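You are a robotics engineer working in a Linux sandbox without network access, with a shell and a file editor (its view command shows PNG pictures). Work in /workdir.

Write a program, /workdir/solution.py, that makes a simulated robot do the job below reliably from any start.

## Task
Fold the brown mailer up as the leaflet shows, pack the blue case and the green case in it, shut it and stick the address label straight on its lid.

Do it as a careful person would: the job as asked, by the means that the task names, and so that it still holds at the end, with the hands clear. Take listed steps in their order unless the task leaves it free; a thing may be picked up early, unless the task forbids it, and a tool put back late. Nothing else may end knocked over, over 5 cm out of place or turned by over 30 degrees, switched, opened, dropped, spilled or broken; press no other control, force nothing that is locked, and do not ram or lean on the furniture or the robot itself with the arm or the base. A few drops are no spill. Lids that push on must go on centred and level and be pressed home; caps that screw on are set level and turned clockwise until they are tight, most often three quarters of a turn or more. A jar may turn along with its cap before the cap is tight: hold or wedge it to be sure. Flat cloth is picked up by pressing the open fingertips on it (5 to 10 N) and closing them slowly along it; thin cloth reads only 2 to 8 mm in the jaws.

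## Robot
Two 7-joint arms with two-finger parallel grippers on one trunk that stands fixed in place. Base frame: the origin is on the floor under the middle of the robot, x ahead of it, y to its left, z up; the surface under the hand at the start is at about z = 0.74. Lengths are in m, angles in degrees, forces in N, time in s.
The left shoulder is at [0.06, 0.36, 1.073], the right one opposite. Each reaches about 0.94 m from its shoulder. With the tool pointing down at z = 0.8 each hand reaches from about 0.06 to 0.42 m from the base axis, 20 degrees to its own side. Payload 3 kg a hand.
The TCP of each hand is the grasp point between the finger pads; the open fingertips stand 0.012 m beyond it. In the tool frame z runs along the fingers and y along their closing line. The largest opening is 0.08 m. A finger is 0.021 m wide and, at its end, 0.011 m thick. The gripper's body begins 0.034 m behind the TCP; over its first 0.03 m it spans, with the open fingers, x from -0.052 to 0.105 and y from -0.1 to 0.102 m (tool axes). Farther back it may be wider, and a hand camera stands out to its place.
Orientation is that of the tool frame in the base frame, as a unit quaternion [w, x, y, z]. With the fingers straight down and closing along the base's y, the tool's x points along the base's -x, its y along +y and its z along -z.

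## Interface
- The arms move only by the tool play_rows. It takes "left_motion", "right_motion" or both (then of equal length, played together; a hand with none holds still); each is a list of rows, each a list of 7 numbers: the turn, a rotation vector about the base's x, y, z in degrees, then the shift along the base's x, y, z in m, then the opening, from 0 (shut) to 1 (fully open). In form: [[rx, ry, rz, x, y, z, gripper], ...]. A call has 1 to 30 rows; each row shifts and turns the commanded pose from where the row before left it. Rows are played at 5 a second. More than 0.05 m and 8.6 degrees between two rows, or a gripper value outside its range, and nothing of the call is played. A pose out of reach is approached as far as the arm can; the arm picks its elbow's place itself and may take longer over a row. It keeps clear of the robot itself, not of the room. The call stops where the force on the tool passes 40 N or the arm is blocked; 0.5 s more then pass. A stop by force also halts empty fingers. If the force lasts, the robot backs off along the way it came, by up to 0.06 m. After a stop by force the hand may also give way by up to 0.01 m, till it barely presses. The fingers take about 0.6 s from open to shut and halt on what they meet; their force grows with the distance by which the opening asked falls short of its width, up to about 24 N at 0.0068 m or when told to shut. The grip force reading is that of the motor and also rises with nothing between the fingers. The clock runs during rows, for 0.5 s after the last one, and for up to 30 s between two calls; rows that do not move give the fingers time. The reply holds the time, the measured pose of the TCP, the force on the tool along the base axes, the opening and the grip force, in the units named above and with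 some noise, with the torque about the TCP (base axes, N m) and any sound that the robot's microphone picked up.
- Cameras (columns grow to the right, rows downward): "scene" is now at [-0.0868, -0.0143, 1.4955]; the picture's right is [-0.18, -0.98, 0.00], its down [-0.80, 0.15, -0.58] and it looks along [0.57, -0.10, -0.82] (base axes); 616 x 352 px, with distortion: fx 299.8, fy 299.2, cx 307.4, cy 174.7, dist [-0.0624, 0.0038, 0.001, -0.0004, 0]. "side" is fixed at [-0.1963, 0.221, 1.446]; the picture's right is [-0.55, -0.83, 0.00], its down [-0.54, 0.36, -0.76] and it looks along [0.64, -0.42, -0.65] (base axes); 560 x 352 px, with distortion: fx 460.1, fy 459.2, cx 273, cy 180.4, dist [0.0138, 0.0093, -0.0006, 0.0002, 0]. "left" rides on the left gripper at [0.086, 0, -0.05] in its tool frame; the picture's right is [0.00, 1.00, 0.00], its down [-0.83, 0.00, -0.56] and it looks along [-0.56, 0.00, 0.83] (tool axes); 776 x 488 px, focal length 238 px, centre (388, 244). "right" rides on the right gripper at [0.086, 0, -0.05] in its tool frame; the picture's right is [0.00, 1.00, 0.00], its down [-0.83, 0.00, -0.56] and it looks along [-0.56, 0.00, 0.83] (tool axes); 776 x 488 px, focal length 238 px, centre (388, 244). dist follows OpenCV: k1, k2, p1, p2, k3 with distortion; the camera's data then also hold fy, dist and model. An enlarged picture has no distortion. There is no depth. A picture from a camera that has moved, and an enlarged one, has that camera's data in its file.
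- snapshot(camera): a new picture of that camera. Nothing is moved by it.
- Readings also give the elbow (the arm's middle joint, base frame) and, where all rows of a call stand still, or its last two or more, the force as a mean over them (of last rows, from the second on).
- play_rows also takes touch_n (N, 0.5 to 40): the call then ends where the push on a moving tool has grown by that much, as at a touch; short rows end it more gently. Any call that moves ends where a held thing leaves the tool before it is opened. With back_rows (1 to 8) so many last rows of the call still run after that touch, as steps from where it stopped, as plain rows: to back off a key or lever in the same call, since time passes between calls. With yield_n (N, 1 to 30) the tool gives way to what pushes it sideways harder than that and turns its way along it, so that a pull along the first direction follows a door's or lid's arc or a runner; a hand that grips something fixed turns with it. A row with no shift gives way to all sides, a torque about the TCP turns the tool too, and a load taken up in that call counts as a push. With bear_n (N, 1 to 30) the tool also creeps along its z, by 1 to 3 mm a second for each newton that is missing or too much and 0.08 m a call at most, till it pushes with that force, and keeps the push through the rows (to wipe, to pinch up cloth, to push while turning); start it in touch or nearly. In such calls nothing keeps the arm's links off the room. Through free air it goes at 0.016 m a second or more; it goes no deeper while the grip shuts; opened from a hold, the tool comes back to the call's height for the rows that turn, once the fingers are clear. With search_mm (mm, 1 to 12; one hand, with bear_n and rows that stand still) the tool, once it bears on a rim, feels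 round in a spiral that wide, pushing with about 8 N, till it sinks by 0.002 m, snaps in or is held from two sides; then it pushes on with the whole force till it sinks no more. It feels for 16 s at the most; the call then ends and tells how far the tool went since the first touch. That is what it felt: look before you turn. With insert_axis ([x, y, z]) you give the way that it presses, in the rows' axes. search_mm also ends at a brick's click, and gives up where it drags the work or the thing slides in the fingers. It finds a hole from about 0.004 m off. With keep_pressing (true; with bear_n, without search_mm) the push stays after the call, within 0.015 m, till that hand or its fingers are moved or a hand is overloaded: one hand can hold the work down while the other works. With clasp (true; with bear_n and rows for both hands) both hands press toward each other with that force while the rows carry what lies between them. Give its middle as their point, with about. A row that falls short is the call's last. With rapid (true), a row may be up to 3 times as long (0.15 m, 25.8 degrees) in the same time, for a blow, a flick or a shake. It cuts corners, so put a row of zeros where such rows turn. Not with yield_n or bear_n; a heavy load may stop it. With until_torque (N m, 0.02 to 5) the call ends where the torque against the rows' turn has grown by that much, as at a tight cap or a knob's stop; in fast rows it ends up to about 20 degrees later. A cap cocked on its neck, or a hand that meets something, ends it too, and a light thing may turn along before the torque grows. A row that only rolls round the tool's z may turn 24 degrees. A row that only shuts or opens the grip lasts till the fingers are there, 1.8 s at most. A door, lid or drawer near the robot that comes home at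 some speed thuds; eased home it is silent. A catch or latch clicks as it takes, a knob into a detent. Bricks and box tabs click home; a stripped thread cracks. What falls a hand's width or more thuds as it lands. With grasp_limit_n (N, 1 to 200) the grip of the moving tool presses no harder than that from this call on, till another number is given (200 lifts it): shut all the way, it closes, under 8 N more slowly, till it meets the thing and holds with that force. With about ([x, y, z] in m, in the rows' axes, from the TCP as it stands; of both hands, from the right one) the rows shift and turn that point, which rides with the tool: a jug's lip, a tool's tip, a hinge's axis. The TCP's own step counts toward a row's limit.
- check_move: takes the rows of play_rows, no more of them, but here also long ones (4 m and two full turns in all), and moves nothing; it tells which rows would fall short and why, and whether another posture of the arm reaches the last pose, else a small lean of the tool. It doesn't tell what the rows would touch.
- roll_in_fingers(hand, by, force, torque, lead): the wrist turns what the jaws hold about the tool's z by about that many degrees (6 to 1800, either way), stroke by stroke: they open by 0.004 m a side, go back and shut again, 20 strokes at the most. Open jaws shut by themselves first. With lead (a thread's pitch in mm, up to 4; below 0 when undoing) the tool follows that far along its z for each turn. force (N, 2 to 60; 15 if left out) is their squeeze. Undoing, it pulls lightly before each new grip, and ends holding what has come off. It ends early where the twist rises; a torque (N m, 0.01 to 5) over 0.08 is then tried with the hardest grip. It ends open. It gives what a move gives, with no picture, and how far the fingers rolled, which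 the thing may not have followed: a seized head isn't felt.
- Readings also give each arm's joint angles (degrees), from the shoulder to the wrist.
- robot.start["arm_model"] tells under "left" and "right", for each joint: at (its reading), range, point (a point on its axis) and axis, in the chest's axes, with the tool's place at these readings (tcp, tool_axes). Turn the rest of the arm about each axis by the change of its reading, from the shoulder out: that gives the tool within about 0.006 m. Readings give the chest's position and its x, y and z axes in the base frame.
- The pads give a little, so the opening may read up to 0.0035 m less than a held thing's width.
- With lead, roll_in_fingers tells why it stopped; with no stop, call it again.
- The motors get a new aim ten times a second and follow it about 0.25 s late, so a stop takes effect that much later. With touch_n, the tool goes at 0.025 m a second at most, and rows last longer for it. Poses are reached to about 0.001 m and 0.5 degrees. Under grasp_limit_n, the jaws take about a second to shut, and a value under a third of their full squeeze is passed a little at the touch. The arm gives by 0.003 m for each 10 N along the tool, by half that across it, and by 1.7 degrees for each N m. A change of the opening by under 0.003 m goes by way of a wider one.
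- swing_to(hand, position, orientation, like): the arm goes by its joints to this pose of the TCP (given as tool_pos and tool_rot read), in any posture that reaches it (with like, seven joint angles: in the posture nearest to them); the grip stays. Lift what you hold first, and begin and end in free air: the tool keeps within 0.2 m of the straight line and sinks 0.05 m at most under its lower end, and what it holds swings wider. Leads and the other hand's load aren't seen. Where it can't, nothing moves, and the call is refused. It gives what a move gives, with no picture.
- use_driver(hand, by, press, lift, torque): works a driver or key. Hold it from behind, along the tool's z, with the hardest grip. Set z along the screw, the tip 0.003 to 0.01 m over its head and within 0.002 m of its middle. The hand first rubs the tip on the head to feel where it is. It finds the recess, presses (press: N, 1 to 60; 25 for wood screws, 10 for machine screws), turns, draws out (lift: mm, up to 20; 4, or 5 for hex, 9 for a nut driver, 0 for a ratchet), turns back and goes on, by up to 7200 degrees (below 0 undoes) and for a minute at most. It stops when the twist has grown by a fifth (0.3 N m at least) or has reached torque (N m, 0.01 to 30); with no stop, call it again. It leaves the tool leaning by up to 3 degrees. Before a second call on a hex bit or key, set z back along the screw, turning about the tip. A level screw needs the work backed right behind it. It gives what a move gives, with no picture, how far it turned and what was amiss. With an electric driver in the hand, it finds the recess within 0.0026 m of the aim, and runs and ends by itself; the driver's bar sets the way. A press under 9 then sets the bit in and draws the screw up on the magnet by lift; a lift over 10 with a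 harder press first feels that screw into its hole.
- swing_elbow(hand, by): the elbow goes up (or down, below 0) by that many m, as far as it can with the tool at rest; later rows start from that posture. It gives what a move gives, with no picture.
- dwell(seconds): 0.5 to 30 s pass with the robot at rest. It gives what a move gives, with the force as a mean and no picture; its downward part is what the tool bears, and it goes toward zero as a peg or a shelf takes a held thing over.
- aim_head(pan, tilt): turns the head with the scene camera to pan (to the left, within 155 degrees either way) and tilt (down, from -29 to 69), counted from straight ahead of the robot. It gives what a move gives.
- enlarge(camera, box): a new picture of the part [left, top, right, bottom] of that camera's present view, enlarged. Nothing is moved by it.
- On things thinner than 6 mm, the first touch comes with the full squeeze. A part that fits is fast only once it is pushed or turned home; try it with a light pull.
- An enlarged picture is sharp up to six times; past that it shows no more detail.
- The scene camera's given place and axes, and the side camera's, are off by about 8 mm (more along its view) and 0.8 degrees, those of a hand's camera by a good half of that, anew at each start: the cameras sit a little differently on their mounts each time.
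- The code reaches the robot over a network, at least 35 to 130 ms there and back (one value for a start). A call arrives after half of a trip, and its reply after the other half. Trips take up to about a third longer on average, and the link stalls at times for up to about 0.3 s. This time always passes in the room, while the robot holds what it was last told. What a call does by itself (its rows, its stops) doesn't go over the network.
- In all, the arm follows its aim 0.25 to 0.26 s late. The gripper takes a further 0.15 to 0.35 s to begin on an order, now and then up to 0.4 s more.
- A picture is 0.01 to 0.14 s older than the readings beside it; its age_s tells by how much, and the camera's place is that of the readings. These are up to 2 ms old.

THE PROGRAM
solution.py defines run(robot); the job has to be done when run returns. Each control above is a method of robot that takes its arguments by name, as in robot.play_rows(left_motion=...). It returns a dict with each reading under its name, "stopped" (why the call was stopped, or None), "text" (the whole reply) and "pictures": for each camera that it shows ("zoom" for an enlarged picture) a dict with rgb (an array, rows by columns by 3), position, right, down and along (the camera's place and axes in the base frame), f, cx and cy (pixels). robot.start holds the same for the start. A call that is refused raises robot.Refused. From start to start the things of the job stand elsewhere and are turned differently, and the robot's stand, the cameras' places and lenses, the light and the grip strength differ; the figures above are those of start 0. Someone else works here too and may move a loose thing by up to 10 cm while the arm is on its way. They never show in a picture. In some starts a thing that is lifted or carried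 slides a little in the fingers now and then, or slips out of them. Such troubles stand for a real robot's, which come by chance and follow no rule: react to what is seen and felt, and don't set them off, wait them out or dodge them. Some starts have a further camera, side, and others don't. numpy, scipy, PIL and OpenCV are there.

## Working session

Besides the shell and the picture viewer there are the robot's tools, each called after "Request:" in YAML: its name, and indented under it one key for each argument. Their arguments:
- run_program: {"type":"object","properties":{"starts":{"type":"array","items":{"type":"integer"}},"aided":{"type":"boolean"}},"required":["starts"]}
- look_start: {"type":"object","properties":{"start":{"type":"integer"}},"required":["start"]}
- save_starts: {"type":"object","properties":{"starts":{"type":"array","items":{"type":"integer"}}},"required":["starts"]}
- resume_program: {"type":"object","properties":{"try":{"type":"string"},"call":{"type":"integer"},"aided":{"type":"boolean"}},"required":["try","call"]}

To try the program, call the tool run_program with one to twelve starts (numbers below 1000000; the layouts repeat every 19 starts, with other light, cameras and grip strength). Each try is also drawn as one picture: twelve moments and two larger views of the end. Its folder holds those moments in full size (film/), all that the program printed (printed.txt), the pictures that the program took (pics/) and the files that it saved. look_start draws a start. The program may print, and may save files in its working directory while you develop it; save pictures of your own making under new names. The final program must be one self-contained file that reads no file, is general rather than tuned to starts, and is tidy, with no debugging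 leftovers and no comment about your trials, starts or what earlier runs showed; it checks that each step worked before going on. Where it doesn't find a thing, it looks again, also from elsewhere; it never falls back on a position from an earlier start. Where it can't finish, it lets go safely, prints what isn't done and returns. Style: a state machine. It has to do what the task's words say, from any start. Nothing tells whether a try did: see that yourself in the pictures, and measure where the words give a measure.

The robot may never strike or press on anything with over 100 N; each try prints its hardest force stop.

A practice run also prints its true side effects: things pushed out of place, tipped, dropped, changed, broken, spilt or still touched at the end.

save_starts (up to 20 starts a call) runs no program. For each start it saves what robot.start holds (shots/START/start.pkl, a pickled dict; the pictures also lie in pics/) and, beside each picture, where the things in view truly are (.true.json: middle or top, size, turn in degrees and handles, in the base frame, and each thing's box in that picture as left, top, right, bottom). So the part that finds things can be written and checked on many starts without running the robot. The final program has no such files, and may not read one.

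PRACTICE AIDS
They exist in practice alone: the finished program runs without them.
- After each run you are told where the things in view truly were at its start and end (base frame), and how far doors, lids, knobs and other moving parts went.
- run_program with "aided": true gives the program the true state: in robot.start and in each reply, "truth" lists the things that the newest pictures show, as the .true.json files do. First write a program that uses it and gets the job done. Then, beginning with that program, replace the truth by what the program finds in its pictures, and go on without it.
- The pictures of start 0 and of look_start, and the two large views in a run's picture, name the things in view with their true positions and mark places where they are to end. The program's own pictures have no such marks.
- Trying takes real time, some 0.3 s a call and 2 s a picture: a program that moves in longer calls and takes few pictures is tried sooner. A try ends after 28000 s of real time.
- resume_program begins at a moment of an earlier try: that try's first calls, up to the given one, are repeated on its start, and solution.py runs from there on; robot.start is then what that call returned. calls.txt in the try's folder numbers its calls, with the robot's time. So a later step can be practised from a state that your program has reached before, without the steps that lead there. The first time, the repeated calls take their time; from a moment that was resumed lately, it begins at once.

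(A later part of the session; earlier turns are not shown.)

Request:
run_program:
  starts: [21,27,29,30,31,36,37,25,28,34,42,52]
  aided: true

```text
start 21: the program ran to its end; ended at 1053 s after 796 calls; force stops 0; side effects: none; picture: runs/069_start21/film.png
truly, at the start (base frame, m): brown mailer middle [0.56, -0.1, 0.742], turned -161.0 degrees; case middle [0.498, 0.273, 0.748], turned 46.0 degrees; brown mailer inside top [0.562, -0.104, 0.743], turned -161.0 degrees; case middle [0.46, 0.135, 0.748], turned 155.0 degrees; address label middle [0.57, -0.423, 0.815], turned -104.0 degrees; brown mailer tuck flap middle [0.631, -0.305, 0.742], turned to 0.0 degrees (shut 90.0, open 0.0); brown mailer lid middle [0.608, -0.24, 0.742], turned to -0.0 degrees (shut 90.0, open 0.0); label feeder middle [0.619, -0.434, 0.777], turned -104.0 degrees; brown mailer right lid wing middle [0.52, -0.269, 0.742], turned to -0.0 degrees (shut 90.0, open 0.0); brown mailer back wall middle [0.584, -0.171, 0.742], turned to -0.1 degrees (shut 90.0, open 0.0); brown mailer right back ear middle [0.49, -0.201, 0.742], turned to -0.0 degrees (shut 90.0, open 0.0); brown mailer left lid wing middle [0.696, -0.209, 0.742], turned to -0.0 degrees (shut 90.0, open 0.0); brown mailer left back ear middle [0.678, -0.137, 0.742], turned to 0.0 degrees (shut 90.0, open 0.0); guide pin middle [0.49, 0.365, 0.792], turned -90.0 degrees; brown mailer right outer wall middle [0.454, -0.137, 0.742], turned to -0.0 degrees (shut 90.0, open 0.0); guide pin middle [0.44, 0.365, 0.792], turned -90.0 degrees
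truly, at the end (base frame, m): brown mailer middle [0.482, -0.045, 0.741], turned -87.0 degrees; case middle [0.482, -0.046, 0.751], turned 93.0 degrees; brown mailer inside top [0.486, -0.045, 0.743], turned -87.0 degrees; case middle [0.482, -0.044, 0.767], turned 93.0 degrees; address label middle [0.487, -0.063, 0.801], turned -87.0 degrees; guide pin middle [0.44, 0.365, 0.792], turned -90.0 degrees; guide pin middle [0.49, 0.365, 0.792], turned -90.0 degrees; pin block middle [0.465, 0.365, 0.752], turned -90.0 degrees; brown mailer right wall top middle [0.486, -0.125, 0.799], turned to 90.9 degrees (shut 90.0, open 0.0); small black plate middle [0.605, 0.375, 0.76], turned -90.0 degrees; label feeder middle [0.619, -0.434, 0.777], turned -104.0 degrees; brown mailer right front ear middle [0.457, -0.126, 0.771], turned to 89.3 degrees (shut 90.0, open 0.0); brown mailer right outer wall middle [0.486, -0.128, 0.771], turned to 89.4 degrees (shut 90.0, open 0.0); small black plate middle [0.605, 0.455, 0.76], turned -90.0 degrees; ribbed rest middle [0.605, 0.415, 0.748], turned -90.0 degrees; nest tray middle [0.465, 0.54, 0.757], turned -90.0 degrees
truly, parts that move: brown mailer tuck flap turns from 90 (shut) to 0 (open) degrees: 0 at the start, 0 to 0 on the way, 0 at the end; brown mailer lid turns from 90 (shut) to 0 (open) degrees: -0 at the start, -0 to -0 on the way, -0 at the end; brown mailer right lid wing turns from 90 (shut) to 0 (open) degrees: -0 at the start, -0 to -0 on the way, -0 at the end; brown mailer back wall turns from 90 (shut) to 0 (open) degrees: -0.1 at the start, -0.1 to -0.1 on the way, -0.1 at the end; brown mailer right back ear turns from 90 (shut) to 0 (open) degrees: -0 at the start, -0 to -0 on the way, -0 at the end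; brown mailer left lid wing turns from 90 (shut) to 0 (open) degrees: -0 at the start, -0 to -0 on the way, -0 at the end; brown mailer left back ear turns from 90 (shut) to 0 (open) degrees: 0 at the start, 0 to 0 on the way, 0 at the end; brown mailer right outer wall turns from 90 (shut) to 0 (open) degrees: -0 at the start, -0 to -0 on the way, -0 at the end
label [17.8  5.7] -0.1 rise -0.7
label [18.1  4.7] -0.4 rise 0.0
The mailer is folded, packed, shut and labelled.

start 27: the program ran to its end; ended at 1131 s after 898 calls; force stops 0; side effects: none; picture: runs/069_start27/film.png
truly, at the start (base frame, m): brown mailer middle [0.528, -0.12, 0.741], turned -104.0 degrees; case middle [0.734, 0.2, 0.748], turned 80.0 degrees; brown mailer inside top [0.532, -0.121, 0.743], turned -104.0 degrees; case middle [0.669, 0.065, 0.748], turned -111.0 degrees; address label middle [0.65, -0.473, 0.815], turned -63.0 degrees; brown mailer left inner wall middle [0.571, 0.051, 0.741], turned to -0.0 degrees (shut 90.0, open 0.0); guide pin middle [0.54, 0.315, 0.792], turned -90.0 degrees; guide pin middle [0.49, 0.315, 0.792], turned -90.0 degrees; brown mailer left wall top middle [0.563, 0.02, 0.741], turned to -0.0 degrees (shut 90.0, open 0.0); brown mailer right back ear middle [0.575, -0.235, 0.741], turned to 0.0 degrees (shut 90.0, open 0.0); brown mailer right lid wing middle [0.649, -0.246, 0.741], turned to 0.0 degrees (shut 90.0, open 0.0); label feeder middle [0.694, -0.451, 0.777], turned -63.0 degrees; brown mailer left outer wall middle [0.555, -0.011, 0.741], turned to -0.0 degrees (shut 90.0, open 0.0); brown mailer left front ear middle [0.481, -0.006, 0.741], turned to -0.0 degrees (shut 90.0, open 0.0); brown mailer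 right inner wall middle [0.486, -0.292, 0.741], turned to -0.0 degrees (shut 90.0, open 0.0); brown mailer right wall top middle [0.494, -0.261, 0.741], turned to -0.0 degrees (shut 90.0, open 0.0)
truly, at the end (base frame, m): brown mailer middle [0.494, -0.096, 0.741], turned -89.0 degrees; case middle [0.493, -0.093, 0.751], turned 91.0 degrees; brown mailer inside top [0.498, -0.096, 0.743], turned -89.0 degrees; case middle [0.491, -0.094, 0.767], turned -90.0 degrees; address label middle [0.492, -0.116, 0.799], turned -89.0 degrees; guide pin middle [0.49, 0.315, 0.792], turned -90.0 degrees; guide pin middle [0.54, 0.315, 0.792], turned -90.0 degrees; pin block middle [0.515, 0.315, 0.752], turned -90.0 degrees; brown mailer right wall top middle [0.495, -0.176, 0.799], turned to 91.8 degrees (shut 90.0, open 0.0); brown mailer right front ear middle [0.466, -0.176, 0.771], turned to 89.3 degrees (shut 90.0, open 0.0); brown mailer right outer wall middle [0.495, -0.179, 0.771], turned to 89.5 degrees (shut 90.0, open 0.0); brown mailer right lid wing middle [0.496, -0.166, 0.776], turned to 94.2 degrees (shut 90.0, open 0.0); brown mailer right inner wall middle [0.495, -0.172, 0.771], turned to 87.5 degrees (shut 90.0, open 0.0); brown mailer right back ear middle [0.52, -0.176, 0.768], turned to 89.4 degrees (shut 90.0, open 0.0); nest tray middle [0.515, 0.49, 0.757], turned -90.0 degrees; brown mailer lid middle [0.494, -0.096, 0.797], turned to 91.7 degrees (shut 90.0, open 0.0)
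truly, parts that move: brown mailer left inner wall turns from 90 (shut) to 0 (open) degrees: -0 at the start, -0 to -0 on the way, -0 at the end; brown mailer left wall top turns from 90 (shut) to 0 (open) degrees: -0 at the start, -0 to -0 on the way, -0 at the end; brown mailer right back ear turns from 90 (shut) to 0 (open) degrees: 0 at the start, 0 to 0 on the way, 0 at the end; brown mailer right lid wing turns from 90 (shut) to 0 (open) degrees: 0 at the start, 0 to 0 on the way, 0 at the end; brown mailer left outer wall turns from 90 (shut) to 0 (open) degrees: -0 at the start, -0 to -0 on the way, -0 at the end; brown mailer left front ear turns from 90 (shut) to 0 (open) degrees: -0 at the start, -0 to -0 on the way, -0 at the end; brown mailer right inner wall turns from 90 (shut) to 0 (open) degrees: -0 at the start, -0 to -0 on the way, -0 at the end; brown mailer right wall top turns from 90 (shut) to 0 (open) degrees: -0 at the start, -0 to -0 on the way, -0 at the end
label [20.1  6.8] -0.6 rise 3.0
label [20.4 -1.9] -0.0 rise -1.9
The mailer is folded, packed, shut and labelled.

start 29: the program ran to its end; ended at 1239 s after 945 calls; force stops 0; side effects: none; picture: runs/069_start29/film.png
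truly, at the start (base frame, m): brown mailer middle [0.541, -0.098, 0.742], turned -105.0 degrees; case middle [0.68, 0.104, 0.748], turned 70.0 degrees; brown mailer inside top [0.544, -0.099, 0.743], turned -105.0 degrees; case middle [0.767, 0.227, 0.748], turned -29.0 degrees; address label middle [0.64, -0.358, 0.815], turned -119.0 degrees; brown mailer right wall top middle [0.502, -0.238, 0.742], turned to -0.0 degrees (shut 90.0, open 0.0); brown mailer right inner wall middle [0.494, -0.268, 0.742], turned to -0.0 degrees (shut 90.0, open 0.0); brown mailer right outer wall middle [0.511, -0.207, 0.742], turned to -0.0 degrees (shut 90.0, open 0.0); brown mailer right front ear middle [0.444, -0.175, 0.742], turned to -0.0 degrees (shut 90.0, open 0.0); brown mailer right back ear middle [0.585, -0.213, 0.742], turned to -0.0 degrees (shut 90.0, open 0.0); brown mailer front wall middle [0.469, -0.079, 0.742], turned to -0.0 degrees (shut 90.0, open 0.0); brown mailer back wall middle [0.613, -0.118, 0.742], turned to -0.1 degrees (shut 90.0, open 0.0); brown mailer right lid wing middle [0.658, -0.226, 0.742], turned to -0.0 degrees (shut 90.0, open 0.0); brown mailer left inner wall middle [0.587, 0.072, 0.742], turned to -0.0 degrees (shut 90.0, open 0.0); brown mailer left wall top middle [0.579, 0.042, 0.742], turned to -0.0 degrees (shut 90.0, open 0.0); brown mailer lid middle [0.683, -0.137, 0.742], turned to -0.0 degrees (shut 90.0, open 0.0)
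truly, at the end (base frame, m): brown mailer middle [0.499, -0.044, 0.741], turned -88.0 degrees; case middle [0.5, -0.045, 0.751], turned 93.0 degrees; brown mailer inside top [0.503, -0.044, 0.743], turned -88.0 degrees; case middle [0.503, -0.046, 0.767], turned -87.0 degrees; address label middle [0.503, -0.063, 0.799], turned -88.0 degrees; guide pin middle [0.49, 0.365, 0.792], turned -90.0 degrees; guide pin middle [0.54, 0.365, 0.792], turned -90.0 degrees; pin block middle [0.515, 0.365, 0.752], turned -90.0 degrees; brown mailer right wall top middle [0.503, -0.124, 0.799], turned to 91.2 degrees (shut 90.0, open 0.0); brown mailer right front ear middle [0.474, -0.125, 0.771], turned to 89.3 degrees (shut 90.0, open 0.0); brown mailer right outer wall middle [0.503, -0.128, 0.771], turned to 89.5 degrees (shut 90.0, open 0.0); brown mailer right inner wall middle [0.502, -0.12, 0.771], turned to 88.1 degrees (shut 90.0, open 0.0); brown mailer right lid wing middle [0.51, -0.114, 0.776], turned to 94.8 degrees (shut 90.0, open 0.0); nest tray middle [0.515, 0.54, 0.757], turned -90.0 degrees; small black plate middle [0.655, 0.375, 0.76], turned -90.0 degrees; brown mailer right back ear middle [0.531, -0.123, 0.77], turned to 89.3 degrees (shut 90.0, open 0.0)
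truly, parts that move: brown mailer right wall top turns from 90 (shut) to 0 (open) degrees: -0 at the start, -0 to -0 on the way, -0 at the end; brown mailer right inner wall turns from 90 (shut) to 0 (open) degrees: -0 at the start, -0 to -0 on the way, -0 at the end; brown mailer right outer wall turns from 90 (shut) to 0 (open) degrees: -0 at the start, -0 to -0 on the way, -0 at the end; brown mailer right front ear turns from 90 (shut) to 0 (open) degrees: -0 at the start, -0 to -0 on the way, -0 at the end; brown mailer right back ear turns from 90 (shut) to 0 (open) degrees: -0 at the start, -0 to -0 on the way, -0 at the end; brown mailer front wall turns from 90 (shut) to 0 (open) degrees: -0 at the start, -0 to -0 on the way, -0 at the end; brown mailer back wall turns from 90 (shut) to 0 (open) degrees: -0.1 at the start, -0.1 to -0.1 on the way, -0.1 at the end; brown mailer right lid wing turns from 90 (shut) to 0 (open) degrees: -0 at the start, -0 to -0 on the way, 0 at the end
label [18.9  7.4] -0.2 rise 1.0
label [18.5  4.1] -0.1 rise -4.1
The mailer is folded, packed, shut and labelled.

start 30: the program ran to its end; ended at 1192 s after 872 calls; force stops 0; side effects: none; picture: runs/069_start30/film.png
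truly, at the start (base frame, m): brown mailer middle [0.574, -0.162, 0.742], turned -42.0 degrees; case middle [0.522, 0.213, 0.748], turned -62.0 degrees; brown mailer inside top [0.577, -0.159, 0.743], turned -42.0 degrees; case middle [0.684, 0.152, 0.748], turned 144.0 degrees; address label middle [0.561, -0.443, 0.815], turned -69.0 degrees; label feeder middle [0.608, -0.425, 0.777], turned -69.0 degrees; brown mailer front wall middle [0.525, -0.217, 0.742], turned to -0.0 degrees (shut 90.0, open 0.0); brown mailer right front ear middle [0.6, -0.282, 0.742], turned to -0.0 degrees (shut 90.0, open 0.0); brown mailer left front ear middle [0.451, -0.15, 0.742], turned to -0.0 degrees (shut 90.0, open 0.0); guide pin middle [0.54, 0.365, 0.792], turned -90.0 degrees; guide pin middle [0.49, 0.365, 0.792], turned -90.0 degrees; brown mailer right outer wall middle [0.658, -0.236, 0.742], turned to -0.0 degrees (shut 90.0, open 0.0); pin block middle [0.515, 0.365, 0.752], turned -90.0 degrees; brown mailer right wall top middle [0.682, -0.258, 0.742], turned to -0.0 degrees (shut 90.0, open 0.0); brown mailer left outer wall middle [0.49, -0.087, 0.742], turned to -0.0 degrees (shut 90.0, open 0.0); brown mailer left lid wing middle [0.602, 0.01, 0.742], turned to -0.0 degrees (shut 90.0, open 0.0)
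truly, at the end (base frame, m): brown mailer middle [0.493, -0.05, 0.741], turned -91.0 degrees; case middle [0.494, -0.053, 0.751], turned -91.0 degrees; brown mailer inside top [0.497, -0.051, 0.743], turned -91.0 degrees; case middle [0.492, -0.051, 0.767], turned 89.0 degrees; address label middle [0.491, -0.07, 0.799], turned -91.0 degrees; guide pin middle [0.49, 0.365, 0.792], turned -90.0 degrees; guide pin middle [0.54, 0.365, 0.792], turned -90.0 degrees; pin block middle [0.515, 0.365, 0.752], turned -90.0 degrees; brown mailer right wall top middle [0.492, -0.131, 0.799], turned to 91.1 degrees (shut 90.0, open 0.0); label feeder middle [0.608, -0.425, 0.777], turned -69.0 degrees; brown mailer right front ear middle [0.464, -0.13, 0.77], turned to 89.3 degrees (shut 90.0, open 0.0); brown mailer right outer wall middle [0.492, -0.134, 0.771], turned to 89.5 degrees (shut 90.0, open 0.0); brown mailer right inner wall middle [0.492, -0.127, 0.771], turned to 88.2 degrees (shut 90.0, open 0.0); brown mailer right lid wing middle [0.494, -0.121, 0.776], turned to 95.3 degrees (shut 90.0, open 0.0); brown mailer right back ear middle [0.517, -0.131, 0.768], turned to 89.4 degrees (shut 90.0, open 0.0); nest tray middle [0.515, 0.54, 0.757], turned -90.0 degrees
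truly, parts that move: brown mailer front wall turns from 90 (shut) to 0 (open) degrees: -0 at the start, -0 to -0 on the way, -0 at the end; brown mailer right front ear turns from 90 (shut) to 0 (open) degrees: -0 at the start, -0 to -0 on the way, 0 at the end; brown mailer left front ear turns from 90 (shut) to 0 (open) degrees: -0 at the start, -0 to -0 on the way, -0 at the end; brown mailer right outer wall turns from 90 (shut) to 0 (open) degrees: -0 at the start, -0 to -0 on the way, -0 at the end; brown mailer right wall top turns from 90 (shut) to 0 (open) degrees: -0 at the start, -0 to -0 on the way, -0 at the end; brown mailer left outer wall turns from 90 (shut) to 0 (open) degrees: -0 at the start, -0 to -0 on the way, -0 at the end; brown mailer left lid wing turns from 90 (shut) to 0 (open) degrees: -0 at the start, -0 to -0 on the way, -0 at the end; brown mailer tuck flap turns from 90 (shut) to 0 (open) degrees: 0 at the start, 0 to 0 on the way, 0 at the end
label [19.8  7.5] -0.7 rise 0.3
label [19.9 -2. ] -0.5 rise -1.8
The mailer is folded, packed, shut and labelled.

start 31: the program ran to its end; ended at 1098 s after 812 calls; force stops 0; side effects: none; picture: runs/069_start31/film.png
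truly, at the start (base frame, m): brown mailer middle [0.627, -0.158, 0.742], turned -30.0 degrees; case middle [0.696, 0.238, 0.748], turned -43.0 degrees; brown mailer inside top [0.629, -0.155, 0.743], turned -30.0 degrees; case middle [0.522, 0.068, 0.748], turned -137.0 degrees; address label middle [0.625, -0.434, 0.815], turned -60.0 degrees; brown mailer left lid wing middle [0.622, 0.015, 0.742], turned to -0.0 degrees (shut 90.0, open 0.0); brown mailer tuck flap middle [0.737, 0.028, 0.742], turned to 0.0 degrees (shut 90.0, open 0.0); brown mailer left back ear middle [0.578, -0.045, 0.742], turned to 0.0 degrees (shut 90.0, open 0.0); brown mailer lid middle [0.702, -0.031, 0.742], turned to -0.0 degrees (shut 90.0, open 0.0); brown mailer left front ear middle [0.504, -0.171, 0.742], turned to -0.0 degrees (shut 90.0, open 0.0); brown mailer front wall middle [0.59, -0.222, 0.742], turned to -0.0 degrees (shut 90.0, open 0.0); brown mailer back wall middle [0.665, -0.094, 0.742], turned to -0.1 degrees (shut 90.0, open 0.0); label feeder middle [0.668, -0.409, 0.777], turned -60.0 degrees; guide pin middle [0.54, 0.365, 0.792], turned -90.0 degrees; brown mailer left wall top middle [0.502, -0.085, 0.742], turned to -0.0 degrees (shut 90.0, open 0.0); brown mailer left outer wall middle [0.53, -0.101, 0.742], turned to -0.0 degrees (shut 90.0, open 0.0)
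truly, at the end (base frame, m): brown mailer middle [0.502, -0.055, 0.741], turned -88.0 degrees; case middle [0.501, -0.055, 0.751], turned -88.0 degrees; brown mailer inside top [0.506, -0.055, 0.743], turned -88.0 degrees; case middle [0.502, -0.055, 0.767], turned -89.0 degrees; address label middle [0.505, -0.071, 0.799], turned -88.0 degrees; guide pin middle [0.49, 0.365, 0.792], turned -90.0 degrees; guide pin middle [0.54, 0.365, 0.792], turned -90.0 degrees; pin block middle [0.515, 0.365, 0.752], turned -90.0 degrees; brown mailer right wall top middle [0.504, -0.135, 0.799], turned to 93.2 degrees (shut 90.0, open 0.0); brown mailer right front ear middle [0.476, -0.136, 0.77], turned to 89.3 degrees (shut 90.0, open 0.0); brown mailer right outer wall middle [0.504, -0.138, 0.771], turned to 89.5 degrees (shut 90.0, open 0.0); brown mailer right inner wall middle [0.504, -0.131, 0.771], turned to 86.1 degrees (shut 90.0, open 0.0); brown mailer right lid wing middle [0.511, -0.125, 0.776], turned to 93.7 degrees (shut 90.0, open 0.0); brown mailer right back ear middle [0.532, -0.134, 0.77], turned to 89.3 degrees (shut 90.0, open 0.0); nest tray middle [0.515, 0.54, 0.757], turned -90.0 degrees; small black plate middle [0.655, 0.375, 0.76], turned -90.0 degrees
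truly, parts that move: brown mailer left lid wing turns from 90 (shut) to 0 (open) degrees: -0 at the start, -0 to -0 on the way, -0 at the end; brown mailer tuck flap turns from 90 (shut) to 0 (open) degrees: 0 at the start, 0 to 0 on the way, 0 at the end; brown mailer left back ear turns from 90 (shut) to 0 (open) degrees: 0 at the start, 0 to 0 on the way, 0 at the end; brown mailer lid turns from 90 (shut) to 0 (open) degrees: -0 at the start, -0 to -0 on the way, 0 at the end; brown mailer left front ear turns from 90 (shut) to 0 (open) degrees: -0 at the start, -0 to -0 on the way, -0 at the end; brown mailer front wall turns from 90 (shut) to 0 (open) degrees: -0 at the start, -0 to -0 on the way, -0 at the end; brown mailer back wall turns from 90 (shut) to 0 (open) degrees: -0.1 at the start, -0.1 to -0.1 on the way, -0.1 at the end; brown mailer left wall top turns from 90 (shut) to 0 (open) degrees: -0 at the start, -0 to -0 on the way, -0 at the end
label [16.3  4.9] -0.1 rise -1.6
label [16.6  2.1] 0.1 rise -1.7
The mailer is folded, packed, shut and labelled.

start 36: the program ran to its end; ended at 1158 s after 868 calls; force stops 0; side effects: none; picture: runs/069_start36/film.png
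truly, at the start (base frame, m): brown mailer middle [0.595, -0.063, 0.742], turned 46.0 degrees; case middle [0.544, 0.209, 0.748], turned 46.0 degrees; brown mailer inside top [0.592, -0.061, 0.743], turned 46.0 degrees; case middle [0.714, 0.157, 0.748], turned -170.0 degrees; address label middle [0.515, -0.418, 0.815], turned -84.0 degrees; label feeder middle [0.565, -0.413, 0.777], turned -84.0 degrees; brown mailer left inner wall middle [0.472, -0.19, 0.742], turned to -0.0 degrees (shut 90.0, open 0.0); brown mailer left wall top middle [0.494, -0.167, 0.742], turned to -0.0 degrees (shut 90.0, open 0.0); brown mailer left front ear middle [0.578, -0.186, 0.742], turned to -0.0 degrees (shut 90.0, open 0.0); guide pin middle [0.49, 0.365, 0.792], turned -90.0 degrees; brown mailer left outer wall middle [0.516, -0.144, 0.742], turned to -0.0 degrees (shut 90.0, open 0.0); guide pin middle [0.54, 0.365, 0.792], turned -90.0 degrees; brown mailer right lid wing middle [0.554, 0.106, 0.742], turned to -0.0 degrees (shut 90.0, open 0.0); brown mailer tuck flap middle [0.439, 0.087, 0.742], turned to 0.0 degrees (shut 90.0, open 0.0); brown mailer lid middle [0.489, 0.039, 0.742], turned to -0.0 degrees (shut 90.0, open 0.0); brown mailer right back ear middle [0.612, 0.059, 0.742], turned to -0.0 degrees (shut 90.0, open 0.0)
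truly, at the end (base frame, m): brown mailer middle [0.489, -0.049, 0.741], turned -85.0 degrees; case middle [0.49, -0.049, 0.751], turned 95.0 degrees; brown mailer inside top [0.493, -0.049, 0.743], turned -85.0 degrees; case middle [0.491, -0.049, 0.767], turned -85.0 degrees; address label middle [0.491, -0.071, 0.799], turned -85.0 degrees; guide pin middle [0.49, 0.365, 0.792], turned -90.0 degrees; guide pin middle [0.54, 0.365, 0.792], turned -90.0 degrees; pin block middle [0.515, 0.365, 0.752], turned -90.0 degrees; label feeder middle [0.565, -0.413, 0.777], turned -84.0 degrees; brown mailer right wall top middle [0.497, -0.129, 0.799], turned to 91.9 degrees (shut 90.0, open 0.0); brown mailer right front ear middle [0.468, -0.132, 0.771], turned to 89.3 degrees (shut 90.0, open 0.0); brown mailer right outer wall middle [0.497, -0.133, 0.771], turned to 89.5 degrees (shut 90.0, open 0.0); brown mailer right inner wall middle [0.496, -0.125, 0.771], turned to 87.4 degrees (shut 90.0, open 0.0); brown mailer right lid wing middle [0.498, -0.119, 0.776], turned to 93.8 degrees (shut 90.0, open 0.0); brown mailer right back ear middle [0.522, -0.127, 0.768], turned to 89.4 degrees (shut 90.0, open 0.0); nest tray middle [0.515, 0.54, 0.757], turned -90.0 degrees
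truly, parts that move: brown mailer left inner wall turns from 90 (shut) to 0 (open) degrees: -0 at the start, -0 to -0 on the way, -0 at the end; brown mailer left wall top turns from 90 (shut) to 0 (open) degrees: -0 at the start, -0 to -0 on the way, -0 at the end; brown mailer left front ear turns from 90 (shut) to 0 (open) degrees: -0 at the start, -0 to -0 on the way, -0 at the end; brown mailer left outer wall turns from 90 (shut) to 0 (open) degrees: -0 at the start, -0 to -0 on the way, 0 at the end; brown mailer right lid wing turns from 90 (shut) to 0 (open) degrees: -0 at the start, -0 to -0 on the way, -0 at the end; brown mailer tuck flap turns from 90 (shut) to 0 (open) degrees: 0 at the start, 0 to 0 on the way, 0 at the end; brown mailer lid turns from 90 (shut) to 0 (open) degrees: -0 at the start, -0 to -0 on the way, -0 at the end; brown mailer right back ear turns from 90 (shut) to 0 (open) degrees: -0 at the start, -0 to 0.1 on the way, 0.1 at the end
label [21.5  2.9] -0.7 rise -0.1
label [21.4 -0.5] -0.6 rise -1.8
The mailer is folded, packed, shut and labelled.

start 37: the program ran to its end; ended at 1030 s after 800 calls; force stops 1, the hardest at 40 N; side effects: none; picture: runs/069_start37/film.png
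truly, at the start (base frame, m): brown mailer middle [0.506, -0.101, 0.742], turned -84.0 degrees; case middle [0.502, 0.146, 0.748], turned 5.0 degrees; brown mailer inside top [0.51, -0.1, 0.743], turned -84.0 degrees; case middle [0.658, 0.142, 0.748], turned 80.0 degrees; address label middle [0.629, -0.439, 0.815], turned -58.0 degrees; label feeder middle [0.672, -0.413, 0.777], turned -58.0 degrees; brown mailer right inner wall middle [0.523, -0.276, 0.742], turned to -0.0 degrees (shut 90.0, open 0.0); brown mailer right wall top middle [0.52, -0.245, 0.742], turned to -0.0 degrees (shut 90.0, open 0.0); brown mailer right outer wall middle [0.517, -0.213, 0.742], turned to -0.0 degrees (shut 90.0, open 0.0); brown mailer right back ear middle [0.588, -0.193, 0.742], turned to -0.0 degrees (shut 90.0, open 0.0); brown mailer right front ear middle [0.443, -0.207, 0.742], turned to -0.0 degrees (shut 90.0, open 0.0); brown mailer left inner wall middle [0.488, 0.075, 0.742], turned to -0.0 degrees (shut 90.0, open 0.0); guide pin middle [0.49, 0.365, 0.792], turned -90.0 degrees; guide pin middle [0.54, 0.365, 0.792], turned -90.0 degrees; brown mailer left wall top middle [0.491, 0.043, 0.742], turned to -0.0 degrees (shut 90.0, open 0.0); brown mailer right lid wing middle [0.661, -0.179, 0.742], turned to -0.0 degrees (shut 90.0, open 0.0)
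truly, at the end (base frame, m): brown mailer middle [0.496, -0.056, 0.741], turned -86.0 degrees; case middle [0.498, -0.054, 0.751], turned 94.0 degrees; brown mailer inside top [0.5, -0.055, 0.743], turned -86.0 degrees; case middle [0.497, -0.054, 0.767], turned 94.0 degrees; address label middle [0.493, -0.074, 0.799], turned -87.0 degrees; guide pin middle [0.49, 0.365, 0.792], turned -90.0 degrees; guide pin middle [0.54, 0.365, 0.792], turned -90.0 degrees; pin block middle [0.515, 0.365, 0.752], turned -90.0 degrees; brown mailer right wall top middle [0.502, -0.136, 0.799], turned to 91.9 degrees (shut 90.0, open 0.0); brown mailer right front ear middle [0.473, -0.137, 0.771], turned to 89.3 degrees (shut 90.0, open 0.0); brown mailer right outer wall middle [0.502, -0.139, 0.771], turned to 89.5 degrees (shut 90.0, open 0.0); brown mailer right lid wing middle [0.503, -0.126, 0.776], turned to 93.3 degrees (shut 90.0, open 0.0); brown mailer right inner wall middle [0.501, -0.132, 0.771], turned to 87.4 degrees (shut 90.0, open 0.0); brown mailer right back ear middle [0.527, -0.134, 0.768], turned to 89.4 degrees (shut 90.0, open 0.0); nest tray middle [0.515, 0.54, 0.757], turned -90.0 degrees; small black plate middle [0.655, 0.375, 0.76], turned -90.0 degrees
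truly, parts that move: brown mailer right inner wall turns from 90 (shut) to 0 (open) degrees: -0 at the start, -0 to -0 on the way, -0 at the end; brown mailer right wall top turns from 90 (shut) to 0 (open) degrees: -0 at the start, -0 to -0 on the way, -0 at the end; brown mailer right outer wall turns from 90 (shut) to 0 (open) degrees: -0 at the start, -0 to -0 on the way, -0 at the end; brown mailer right back ear turns from 90 (shut) to 0 (open) degrees: -0 at the start, -0 to -0 on the way, 0 at the end; brown mailer right front ear turns from 90 (shut) to 0 (open) degrees: -0 at the start, -0 to -0 on the way, -0 at the end; brown mailer left inner wall turns from 90 (shut) to 0 (open) degrees: -0 at the start, -0 to -0 on the way, -0 at the end; brown mailer left wall top turns from 90 (shut) to 0 (open) degrees: -0 at the start, -0 to -0 on the way, -0 at the end; brown mailer right lid wing turns from 90 (shut) to 0 (open) degrees: -0 at the start, -0 to -0 on the way, -0 at the end
label [18.1  3.7] -1.4 rise -0.8
label [18.7 -4. ] -1.4 rise -2.3
The mailer is folded, packed, shut and labelled.

start 25: the program ran to its end; ended at 1062 s after 798 calls; force stops 0; side effects: none; picture: runs/069_start25/film.png
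truly, at the start (base frame, m): brown mailer middle [0.631, -0.062, 0.742], turned -117.0 degrees; case middle [0.731, 0.275, 0.748], turned 156.0 degrees; brown mailer inside top [0.635, -0.064, 0.743], turned -117.0 degrees; case middle [0.781, 0.133, 0.748], turned -16.0 degrees; address label middle [0.797, -0.39, 0.815], turned -119.0 degrees; guide pin middle [0.59, 0.365, 0.792], turned -90.0 degrees; guide pin middle [0.64, 0.365, 0.792], turned -90.0 degrees; brown mailer right inner wall middle [0.551, -0.22, 0.742], turned to -0.0 degrees (shut 90.0, open 0.0); brown mailer right wall top middle [0.566, -0.192, 0.742], turned to -0.0 degrees (shut 90.0, open 0.0); pin block middle [0.615, 0.365, 0.752], turned -90.0 degrees; brown mailer right outer wall middle [0.58, -0.163, 0.742], turned to -0.0 degrees (shut 90.0, open 0.0); brown mailer right back ear middle [0.651, -0.184, 0.742], turned to -0.0 degrees (shut 90.0, open 0.0); brown mailer right front ear middle [0.521, -0.118, 0.742], turned to -0.0 degrees (shut 90.0, open 0.0); brown mailer right lid wing middle [0.72, -0.212, 0.742], turned to -0.0 degrees (shut 90.0, open 0.0); small black plate middle [0.755, 0.375, 0.76], turned -90.0 degrees; brown mailer back wall middle [0.698, -0.096, 0.742], turned to -0.1 degrees (shut 90.0, open 0.0)
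truly, at the end (base frame, m): brown mailer middle [0.563, -0.042, 0.741], turned -88.0 degrees; case middle [0.566, -0.039, 0.751], turned 93.0 degrees; brown mailer inside top [0.567, -0.042, 0.743], turned -88.0 degrees; case middle [0.568, -0.04, 0.767], turned -87.0 degrees; address label middle [0.563, -0.065, 0.799], turned -88.0 degrees; guide pin middle [0.59, 0.365, 0.792], turned -90.0 degrees; guide pin middle [0.64, 0.365, 0.792], turned -90.0 degrees; pin block middle [0.615, 0.365, 0.752], turned -90.0 degrees; brown mailer right wall top middle [0.567, -0.122, 0.8], turned to 90.4 degrees (shut 90.0, open 0.0); brown mailer right front ear middle [0.538, -0.123, 0.771], turned to 89.3 degrees (shut 90.0, open 0.0); brown mailer right outer wall middle [0.567, -0.125, 0.771], turned to 89.5 degrees (shut 90.0, open 0.0); brown mailer right inner wall middle [0.567, -0.118, 0.771], turned to 88.9 degrees (shut 90.0, open 0.0); brown mailer right lid wing middle [0.568, -0.11, 0.777], turned to 101.0 degrees (shut 90.0, open 0.0); brown mailer right back ear middle [0.592, -0.121, 0.768], turned to 89.4 degrees (shut 90.0, open 0.0); nest tray middle [0.615, 0.54, 0.757], turned -90.0 degrees; brown mailer left wall top middle [0.56, 0.038, 0.799], turned to 92.0 degrees (shut 90.0, open 0.0)
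truly, parts that move: brown mailer right inner wall turns from 90 (shut) to 0 (open) degrees: -0 at the start, -0 to -0 on the way, -0 at the end; brown mailer right wall top turns from 90 (shut) to 0 (open) degrees: -0 at the start, -0 to -0 on the way, -0 at the end; brown mailer right outer wall turns from 90 (shut) to 0 (open) degrees: -0 at the start, -0 to -0 on the way, 0 at the end; brown mailer right back ear turns from 90 (shut) to 0 (open) degrees: -0 at the start, -0 to -0 on the way, -0 at the end; brown mailer right front ear turns from 90 (shut) to 0 (open) degrees: -0 at the start, -0 to -0 on the way, -0 at the end; brown mailer right lid wing turns from 90 (shut) to 0 (open) degrees: -0 at the start, -0 to -0 on the way, 0 at the end; brown mailer back wall turns from 90 (shut) to 0 (open) degrees: -0.1 at the start, -0.1 to -0.1 on the way, -0.1 at the end; brown mailer front wall turns from 90 (shut) to 0 (open) degrees: -0 at the start, -0 to -0 on the way, -0 at the end
label [22.7  2.9] -0.1 rise -2.1
label [23.  -1.5] -0.3 rise -1.5
The mailer is folded, packed, shut and labelled.

start 28: the program ran to its end; ended at 1083 s after 823 calls; force stops 2, the hardest at 40 N; side effects: none; picture: runs/069_start28/film.png
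truly, at the start (base frame, m): brown mailer middle [0.452, -0.288, 0.742], turned 23.0 degrees; case middle [0.349, 0.041, 0.748], turned -102.0 degrees; brown mailer inside top [0.451, -0.285, 0.743], turned 23.0 degrees; case middle [0.536, 0.036, 0.748], turned -21.0 degrees; address label middle [0.549, -0.439, 0.815], turned -118.0 degrees; brown mailer right lid wing middle [0.48, -0.117, 0.742], turned to -0.0 degrees (shut 90.0, open 0.0); brown mailer tuck flap middle [0.368, -0.089, 0.742], turned to 0.0 degrees (shut 90.0, open 0.0); brown mailer lid middle [0.395, -0.153, 0.742], turned to -0.0 degrees (shut 90.0, open 0.0); brown mailer right back ear middle [0.515, -0.182, 0.742], turned to -0.0 degrees (shut 90.0, open 0.0); brown mailer back wall middle [0.423, -0.22, 0.742], turned to -0.1 degrees (shut 90.0, open 0.0); label feeder middle [0.593, -0.462, 0.777], turned -118.0 degrees; brown mailer right outer wall middle [0.556, -0.244, 0.742], turned to -0.0 degrees (shut 90.0, open 0.0); brown mailer right wall top middle [0.586, -0.232, 0.742], turned to -0.0 degrees (shut 90.0, open 0.0); brown mailer right inner wall middle [0.615, -0.219, 0.742], turned to -0.0 degrees (shut 90.0, open 0.0); brown mailer left lid wing middle [0.309, -0.189, 0.742], turned to -0.0 degrees (shut 90.0, open 0.0); brown mailer left front ear middle [0.389, -0.394, 0.742], turned to -0.0 degrees (shut 90.0, open 0.0)
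truly, at the end (base frame, m): brown mailer middle [0.474, -0.143, 0.741], turned -88.0 degrees; case middle [0.477, -0.143, 0.751], turned -88.0 degrees; brown mailer inside top [0.478, -0.143, 0.743], turned -88.0 degrees; case middle [0.475, -0.144, 0.767], turned -88.0 degrees; address label middle [0.551, -0.439, 0.816], turned -120.0 degrees; guide pin middle [0.39, 0.265, 0.792], turned -90.0 degrees; brown mailer right wall top middle [0.476, -0.223, 0.799], turned to 93.4 degrees (shut 90.0, open 0.0); guide pin middle [0.34, 0.265, 0.792], turned -90.0 degrees; small black plate middle [0.505, 0.355, 0.76], turned -90.0 degrees; brown mailer right front ear middle [0.448, -0.224, 0.771], turned to 89.3 degrees (shut 90.0, open 0.0); small black plate middle [0.505, 0.275, 0.76], turned -90.0 degrees; brown mailer right outer wall middle [0.476, -0.227, 0.771], turned to 89.5 degrees (shut 90.0, open 0.0); brown mailer right lid wing middle [0.478, -0.214, 0.776], turned to 94.0 degrees (shut 90.0, open 0.0); brown mailer right inner wall middle [0.476, -0.22, 0.771], turned to 85.9 degrees (shut 90.0, open 0.0); pin block middle [0.365, 0.265, 0.752], turned -90.0 degrees; ribbed rest middle [0.505, 0.315, 0.748], turned -90.0 degrees
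truly, parts that move: brown mailer right lid wing turns from 90 (shut) to 0 (open) degrees: -0 at the start, -0 to -0 on the way, -0 at the end; brown mailer tuck flap turns from 90 (shut) to 0 (open) degrees: 0 at the start, 0 to 0 on the way, 0 at the end; brown mailer lid turns from 90 (shut) to 0 (open) degrees: -0 at the start, -0 to -0 on the way, 0 at the end; brown mailer right back ear turns from 90 (shut) to 0 (open) degrees: -0 at the start, -0 to -0 on the way, -0 at the end; brown mailer back wall turns from 90 (shut) to 0 (open) degrees: -0.1 at the start, -0.1 to -0.1 on the way, -0.1 at the end; brown mailer right outer wall turns from 90 (shut) to 0 (open) degrees: -0 at the start, -0 to -0 on the way, -0 at the end; brown mailer right wall top turns from 90 (shut) to 0 (open) degrees: -0 at the start, -0 to -0 on the way, -0 at the end; brown mailer right inner wall turns from 90 (shut) to 0 (open) degrees: -0 at the start, -0 to -0 on the way, -0 at the end
label [ 44.9 -10.5] 0.6 rise -4.3
label [ 44.3 -10.5] 0.7 rise -4.0
The mailer is folded, packed, shut and labelled.

start 34: the program ran to its end; ended at 1179 s after 863 calls; force stops 1, the hardest at 40 N; side effects: none; picture: runs/069_start34/film.png
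truly, at the start (base frame, m): brown mailer middle [0.49, -0.317, 0.742], turned 85.0 degrees; case middle [0.452, 0.128, 0.748], turned 87.0 degrees; brown mailer inside top [0.486, -0.316, 0.743], turned 85.0 degrees; case middle [0.404, -0.038, 0.748], turned 136.0 degrees; address label middle [0.603, -0.527, 0.815], turned -79.0 degrees; brown mailer left back ear middle [0.409, -0.41, 0.742], turned to 0.0 degrees (shut 90.0, open 0.0); brown mailer left lid wing middle [0.335, -0.397, 0.742], turned to -0.0 degrees (shut 90.0, open 0.0); brown mailer left wall top middle [0.478, -0.461, 0.742], turned to -0.0 degrees (shut 90.0, open 0.0); brown mailer left inner wall middle [0.475, -0.492, 0.742], turned to -0.0 degrees (shut 90.0, open 0.0); brown mailer left outer wall middle [0.48, -0.429, 0.742], turned to -0.0 degrees (shut 90.0, open 0.0); brown mailer lid middle [0.343, -0.305, 0.742], turned to -0.1 degrees (shut 90.0, open 0.0); brown mailer back wall middle [0.415, -0.311, 0.742], turned to -0.1 degrees (shut 90.0, open 0.0); brown mailer right inner wall middle [0.504, -0.141, 0.742], turned to -0.0 degrees (shut 90.0, open 0.0); brown mailer tuck flap middle [0.274, -0.299, 0.741], turned to -0.0 degrees (shut 90.0, open 0.0); brown mailer left front ear middle [0.554, -0.422, 0.742], turned to -0.0 degrees (shut 90.0, open 0.0); brown mailer right wall top middle [0.502, -0.172, 0.742], turned to -0.0 degrees (shut 90.0, open 0.0)
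truly, at the end (base frame, m): brown mailer middle [0.474, -0.149, 0.741], turned -87.0 degrees; case middle [0.476, -0.15, 0.751], turned 93.0 degrees; brown mailer inside top [0.478, -0.149, 0.743], turned -87.0 degrees; case middle [0.474, -0.149, 0.767], turned 93.0 degrees; address label middle [0.472, -0.17, 0.799], turned -88.0 degrees; guide pin middle [0.44, 0.265, 0.792], turned -90.0 degrees; guide pin middle [0.39, 0.265, 0.792], turned -90.0 degrees; brown mailer right wall top middle [0.478, -0.23, 0.799], turned to 90.5 degrees (shut 90.0, open 0.0); brown mailer right front ear middle [0.449, -0.231, 0.771], turned to 89.3 degrees (shut 90.0, open 0.0); brown mailer right outer wall middle [0.478, -0.233, 0.771], turned to 89.5 degrees (shut 90.0, open 0.0); brown mailer right lid wing middle [0.479, -0.219, 0.776], turned to 94.8 degrees (shut 90.0, open 0.0); brown mailer right inner wall middle [0.477, -0.226, 0.771], turned to 88.8 degrees (shut 90.0, open 0.0); pin block middle [0.415, 0.265, 0.752], turned -90.0 degrees; brown mailer right back ear middle [0.503, -0.228, 0.768], turned to 89.4 degrees (shut 90.0, open 0.0); nest tray middle [0.415, 0.44, 0.757], turned -90.0 degrees; small black plate middle [0.555, 0.355, 0.76], turned -90.0 degrees
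truly, parts that move: brown mailer left back ear turns from 90 (shut) to 0 (open) degrees: 0 at the start, 0 to 0 on the way, 0 at the end; brown mailer left lid wing turns from 90 (shut) to 0 (open) degrees: -0 at the start, -0 to -0 on the way, -0 at the end; brown mailer left wall top turns from 90 (shut) to 0 (open) degrees: -0 at the start, -0 to -0 on the way, -0 at the end; brown mailer left inner wall turns from 90 (shut) to 0 (open) degrees: -0 at the start, -0 to -0 on the way, -0 at the end; brown mailer left outer wall turns from 90 (shut) to 0 (open) degrees: -0 at the start, -0 to -0 on the way, -0 at the end; brown mailer lid turns from 90 (shut) to 0 (open) degrees: -0.1 at the start, -0.1 to -0.1 on the way, -0.1 at the end; brown mailer back wall turns from 90 (shut) to 0 (open) degrees: -0.1 at the start, -0.1 to -0.1 on the way, -0.1 at the end; brown mailer right inner wall turns from 90 (shut) to 0 (open) degrees: -0 at the start, -0 to -0 on the way, -0 at the end
label [20.2  3.6] -0.5 rise -1.7
label [20.3 -2.5] -0.8 rise -2.3
The mailer is folded, packed, shut and labelled.

start 42: the program ran to its end; ended at 1174 s after 935 calls; force stops 4, the hardest at 40 N; side effects: none; picture: runs/069_start42/film.png
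truly, at the start (base frame, m): brown mailer middle [0.342, -0.054, 0.741], turned -113.0 degrees; case middle [0.504, 0.095, 0.748], turned 81.0 degrees; brown mailer inside top [0.346, -0.055, 0.743], turned -113.0 degrees; case middle [0.417, 0.22, 0.748], turned -35.0 degrees; address label middle [0.513, -0.339, 0.815], turned -90.0 degrees; label feeder middle [0.563, -0.339, 0.777], turned -90.0 degrees; brown mailer right lid wing middle [0.442, -0.196, 0.741], turned to 0.0 degrees (shut 90.0, open 0.0); brown mailer tuck flap middle [0.542, -0.137, 0.741], turned to -0.0 degrees (shut 90.0, open 0.0); brown mailer lid middle [0.478, -0.111, 0.741], turned to -0.0 degrees (shut 90.0, open 0.0); brown mailer right back ear middle [0.371, -0.174, 0.741], turned to 0.0 degrees (shut 90.0, open 0.0); small black plate middle [0.455, 0.375, 0.76], turned -90.0 degrees; guide pin middle [0.34, 0.365, 0.792], turned -90.0 degrees; brown mailer back wall middle [0.411, -0.083, 0.741], turned to -0.0 degrees (shut 90.0, open 0.0); brown mailer left inner wall middle [0.41, 0.109, 0.741], turned to -0.0 degrees (shut 90.0, open 0.0); leaflet middle [0.777, -0.147, 0.873], turned -93.0 degrees; ribbed rest middle [0.455, 0.415, 0.748], turned -90.0 degrees
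truly, at the end (base frame, m): brown mailer middle [0.499, -0.047, 0.741], turned -85.0 degrees; case middle [0.496, -0.046, 0.751], turned 95.0 degrees; brown mailer inside top [0.503, -0.047, 0.743], turned -85.0 degrees; case middle [0.499, -0.049, 0.767], turned -85.0 degrees; address label middle [0.506, -0.066, 0.801], turned -85.0 degrees; guide pin middle [0.34, 0.365, 0.792], turned -90.0 degrees; small black plate middle [0.455, 0.375, 0.76], turned -90.0 degrees; guide pin middle [0.29, 0.365, 0.792], turned -90.0 degrees; label feeder middle [0.563, -0.339, 0.777], turned -90.0 degrees; small black plate middle [0.455, 0.455, 0.76], turned -90.0 degrees; ribbed rest middle [0.455, 0.415, 0.748], turned -90.0 degrees; pin block middle [0.315, 0.365, 0.752], turned -90.0 degrees; brown mailer right wall top middle [0.507, -0.127, 0.799], turned to 91.6 degrees (shut 90.0, open 0.0); gripper head middle [0.555, 0.545, 0.793], turned -90.0 degrees; brown mailer right front ear middle [0.479, -0.13, 0.771], turned to 89.3 degrees (shut 90.0, open 0.0); brown mailer right outer wall middle [0.507, -0.13, 0.771], turned to 89.4 degrees (shut 90.0, open 0.0)
truly, parts that move: brown mailer right lid wing turns from 90 (shut) to 0 (open) degrees: 0 at the start, 0 to 0 on the way, 0 at the end; brown mailer tuck flap turns from 90 (shut) to 0 (open) degrees: -0 at the start, -0 to -0 on the way, -0 at the end; brown mailer lid turns from 90 (shut) to 0 (open) degrees: -0 at the start, -0 to -0 on the way, -0 at the end; brown mailer right back ear turns from 90 (shut) to 0 (open) degrees: 0 at the start, 0 to 0 on the way, 0 at the end; brown mailer back wall turns from 90 (shut) to 0 (open) degrees: -0 at the start, -0 to -0 on the way, 0 at the end; brown mailer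 left inner wall turns from 90 (shut) to 0 (open) degrees: -0 at the start, -0 to -0 on the way, -0 at the end; brown mailer right inner wall turns from 90 (shut) to 0 (open) degrees: -0 at the start, -0 to -0 on the way, -0 at the end; brown mailer left back ear turns from 90 (shut) to 0 (open) degrees: 0 at the start, 0 to 0 on the way, 0 at the end
label [19.6  5.3] -0.2 rise 1.6
label [19.4  5.7] -0.2 rise -0.7
The mailer is folded, packed, shut and labelled.

start 52: the program ran to its end; ended at 1154 s after 872 calls; force stops 0; side effects: none; picture: runs/069_start52/film.png
truly, at the start (base frame, m): brown mailer middle [0.484, -0.229, 0.742], turned -41.0 degrees; case middle [0.378, 0.09, 0.748], turned -46.0 degrees; brown mailer inside top [0.486, -0.226, 0.743], turned -41.0 degrees; case middle [0.495, 0.079, 0.748], turned -124.0 degrees; address label middle [0.551, -0.466, 0.815], turned -80.0 degrees; leaflet middle [0.781, -0.055, 0.873], turned -76.0 degrees; brown mailer tuck flap middle [0.627, -0.067, 0.742], turned to -0.0 degrees (shut 90.0, open 0.0); brown mailer front wall middle [0.434, -0.285, 0.742], turned to -0.0 degrees (shut 90.0, open 0.0); brown mailer right front ear middle [0.51, -0.35, 0.742], turned to -0.0 degrees (shut 90.0, open 0.0); label feeder middle [0.601, -0.457, 0.777], turned -80.0 degrees; brown mailer left lid wing middle [0.511, -0.058, 0.742], turned to 0.2 degrees (shut 90.0, open 0.0); brown mailer right outer wall middle [0.568, -0.304, 0.742], turned to 0.1 degrees (shut 90.0, open 0.0); brown mailer right wall top middle [0.592, -0.325, 0.742], turned to 0.0 degrees (shut 90.0, open 0.0); brown mailer left front ear middle [0.361, -0.218, 0.742], turned to 0.0 degrees (shut 90.0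, open 0.0); small black plate middle [0.505, 0.325, 0.76], turned -90.0 degrees; brown mailer lid middle [0.581, -0.119, 0.742], turned to 0.0 degrees (shut 90.0, open 0.0)
truly, at the end (base frame, m): brown mailer middle [0.466, -0.104, 0.741], turned -89.0 degrees; case middle [0.469, -0.105, 0.751], turned -90.0 degrees; brown mailer inside top [0.47, -0.104, 0.743], turned -89.0 degrees; case middle [0.471, -0.106, 0.767], turned -90.0 degrees; address label middle [0.464, -0.125, 0.799], turned -89.0 degrees; guide pin middle [0.39, 0.315, 0.792], turned -90.0 degrees; guide pin middle [0.34, 0.315, 0.792], turned -90.0 degrees; small black plate middle [0.505, 0.325, 0.76], turned -90.0 degrees; brown mailer right wall top middle [0.467, -0.185, 0.799], turned to 92.0 degrees (shut 90.0, open 0.0); pin block middle [0.365, 0.315, 0.752], turned -90.0 degrees; small black plate middle [0.505, 0.405, 0.76], turned -90.0 degrees; ribbed rest middle [0.505, 0.365, 0.748], turned -90.0 degrees; brown mailer right front ear middle [0.438, -0.185, 0.771], turned to 89.3 degrees (shut 90.0, open 0.0); brown mailer right outer wall middle [0.467, -0.188, 0.771], turned to 89.5 degrees (shut 90.0, open 0.0); brown mailer right lid wing middle [0.469, -0.175, 0.776], turned to 93.8 degrees (shut 90.0, open 0.0); brown mailer right inner wall middle [0.467, -0.181, 0.771], turned to 87.3 degrees (shut 90.0, open 0.0)
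truly, parts that move: brown mailer tuck flap turns from 90 (shut) to 0 (open) degrees: -0 at the start, -0 to -0 on the way, -0 at the end; brown mailer front wall turns from 90 (shut) to 0 (open) degrees: -0 at the start, -0 to -0 on the way, 0 at the end; brown mailer right front ear turns from 90 (shut) to 0 (open) degrees: -0 at the start, -0 to -0 on the way, 0 at the end; brown mailer left lid wing turns from 90 (shut) to 0 (open) degrees: 0.2 at the start, 0.2 to 0.2 on the way, 0.2 at the end; brown mailer right outer wall turns from 90 (shut) to 0 (open) degrees: 0.1 at the start, 0.1 to 0.1 on the way, 0.1 at the end; brown mailer right wall top turns from 90 (shut) to 0 (open) degrees: 0 at the start, 0 to 0 on the way, 0 at the end; brown mailer left front ear turns from 90 (shut) to 0 (open) degrees: 0 at the start, 0 to 0 on the way, 0 at the end; brown mailer lid turns from 90 (shut) to 0 (open) degrees: 0 at the start, 0 to 0 on the way, 0 at the end
label [20.3  2.1] -0.6 rise -2.1
label [20.2 -2.7] 0.6 rise -1.9
The mailer is folded, packed, shut and labelled.
```

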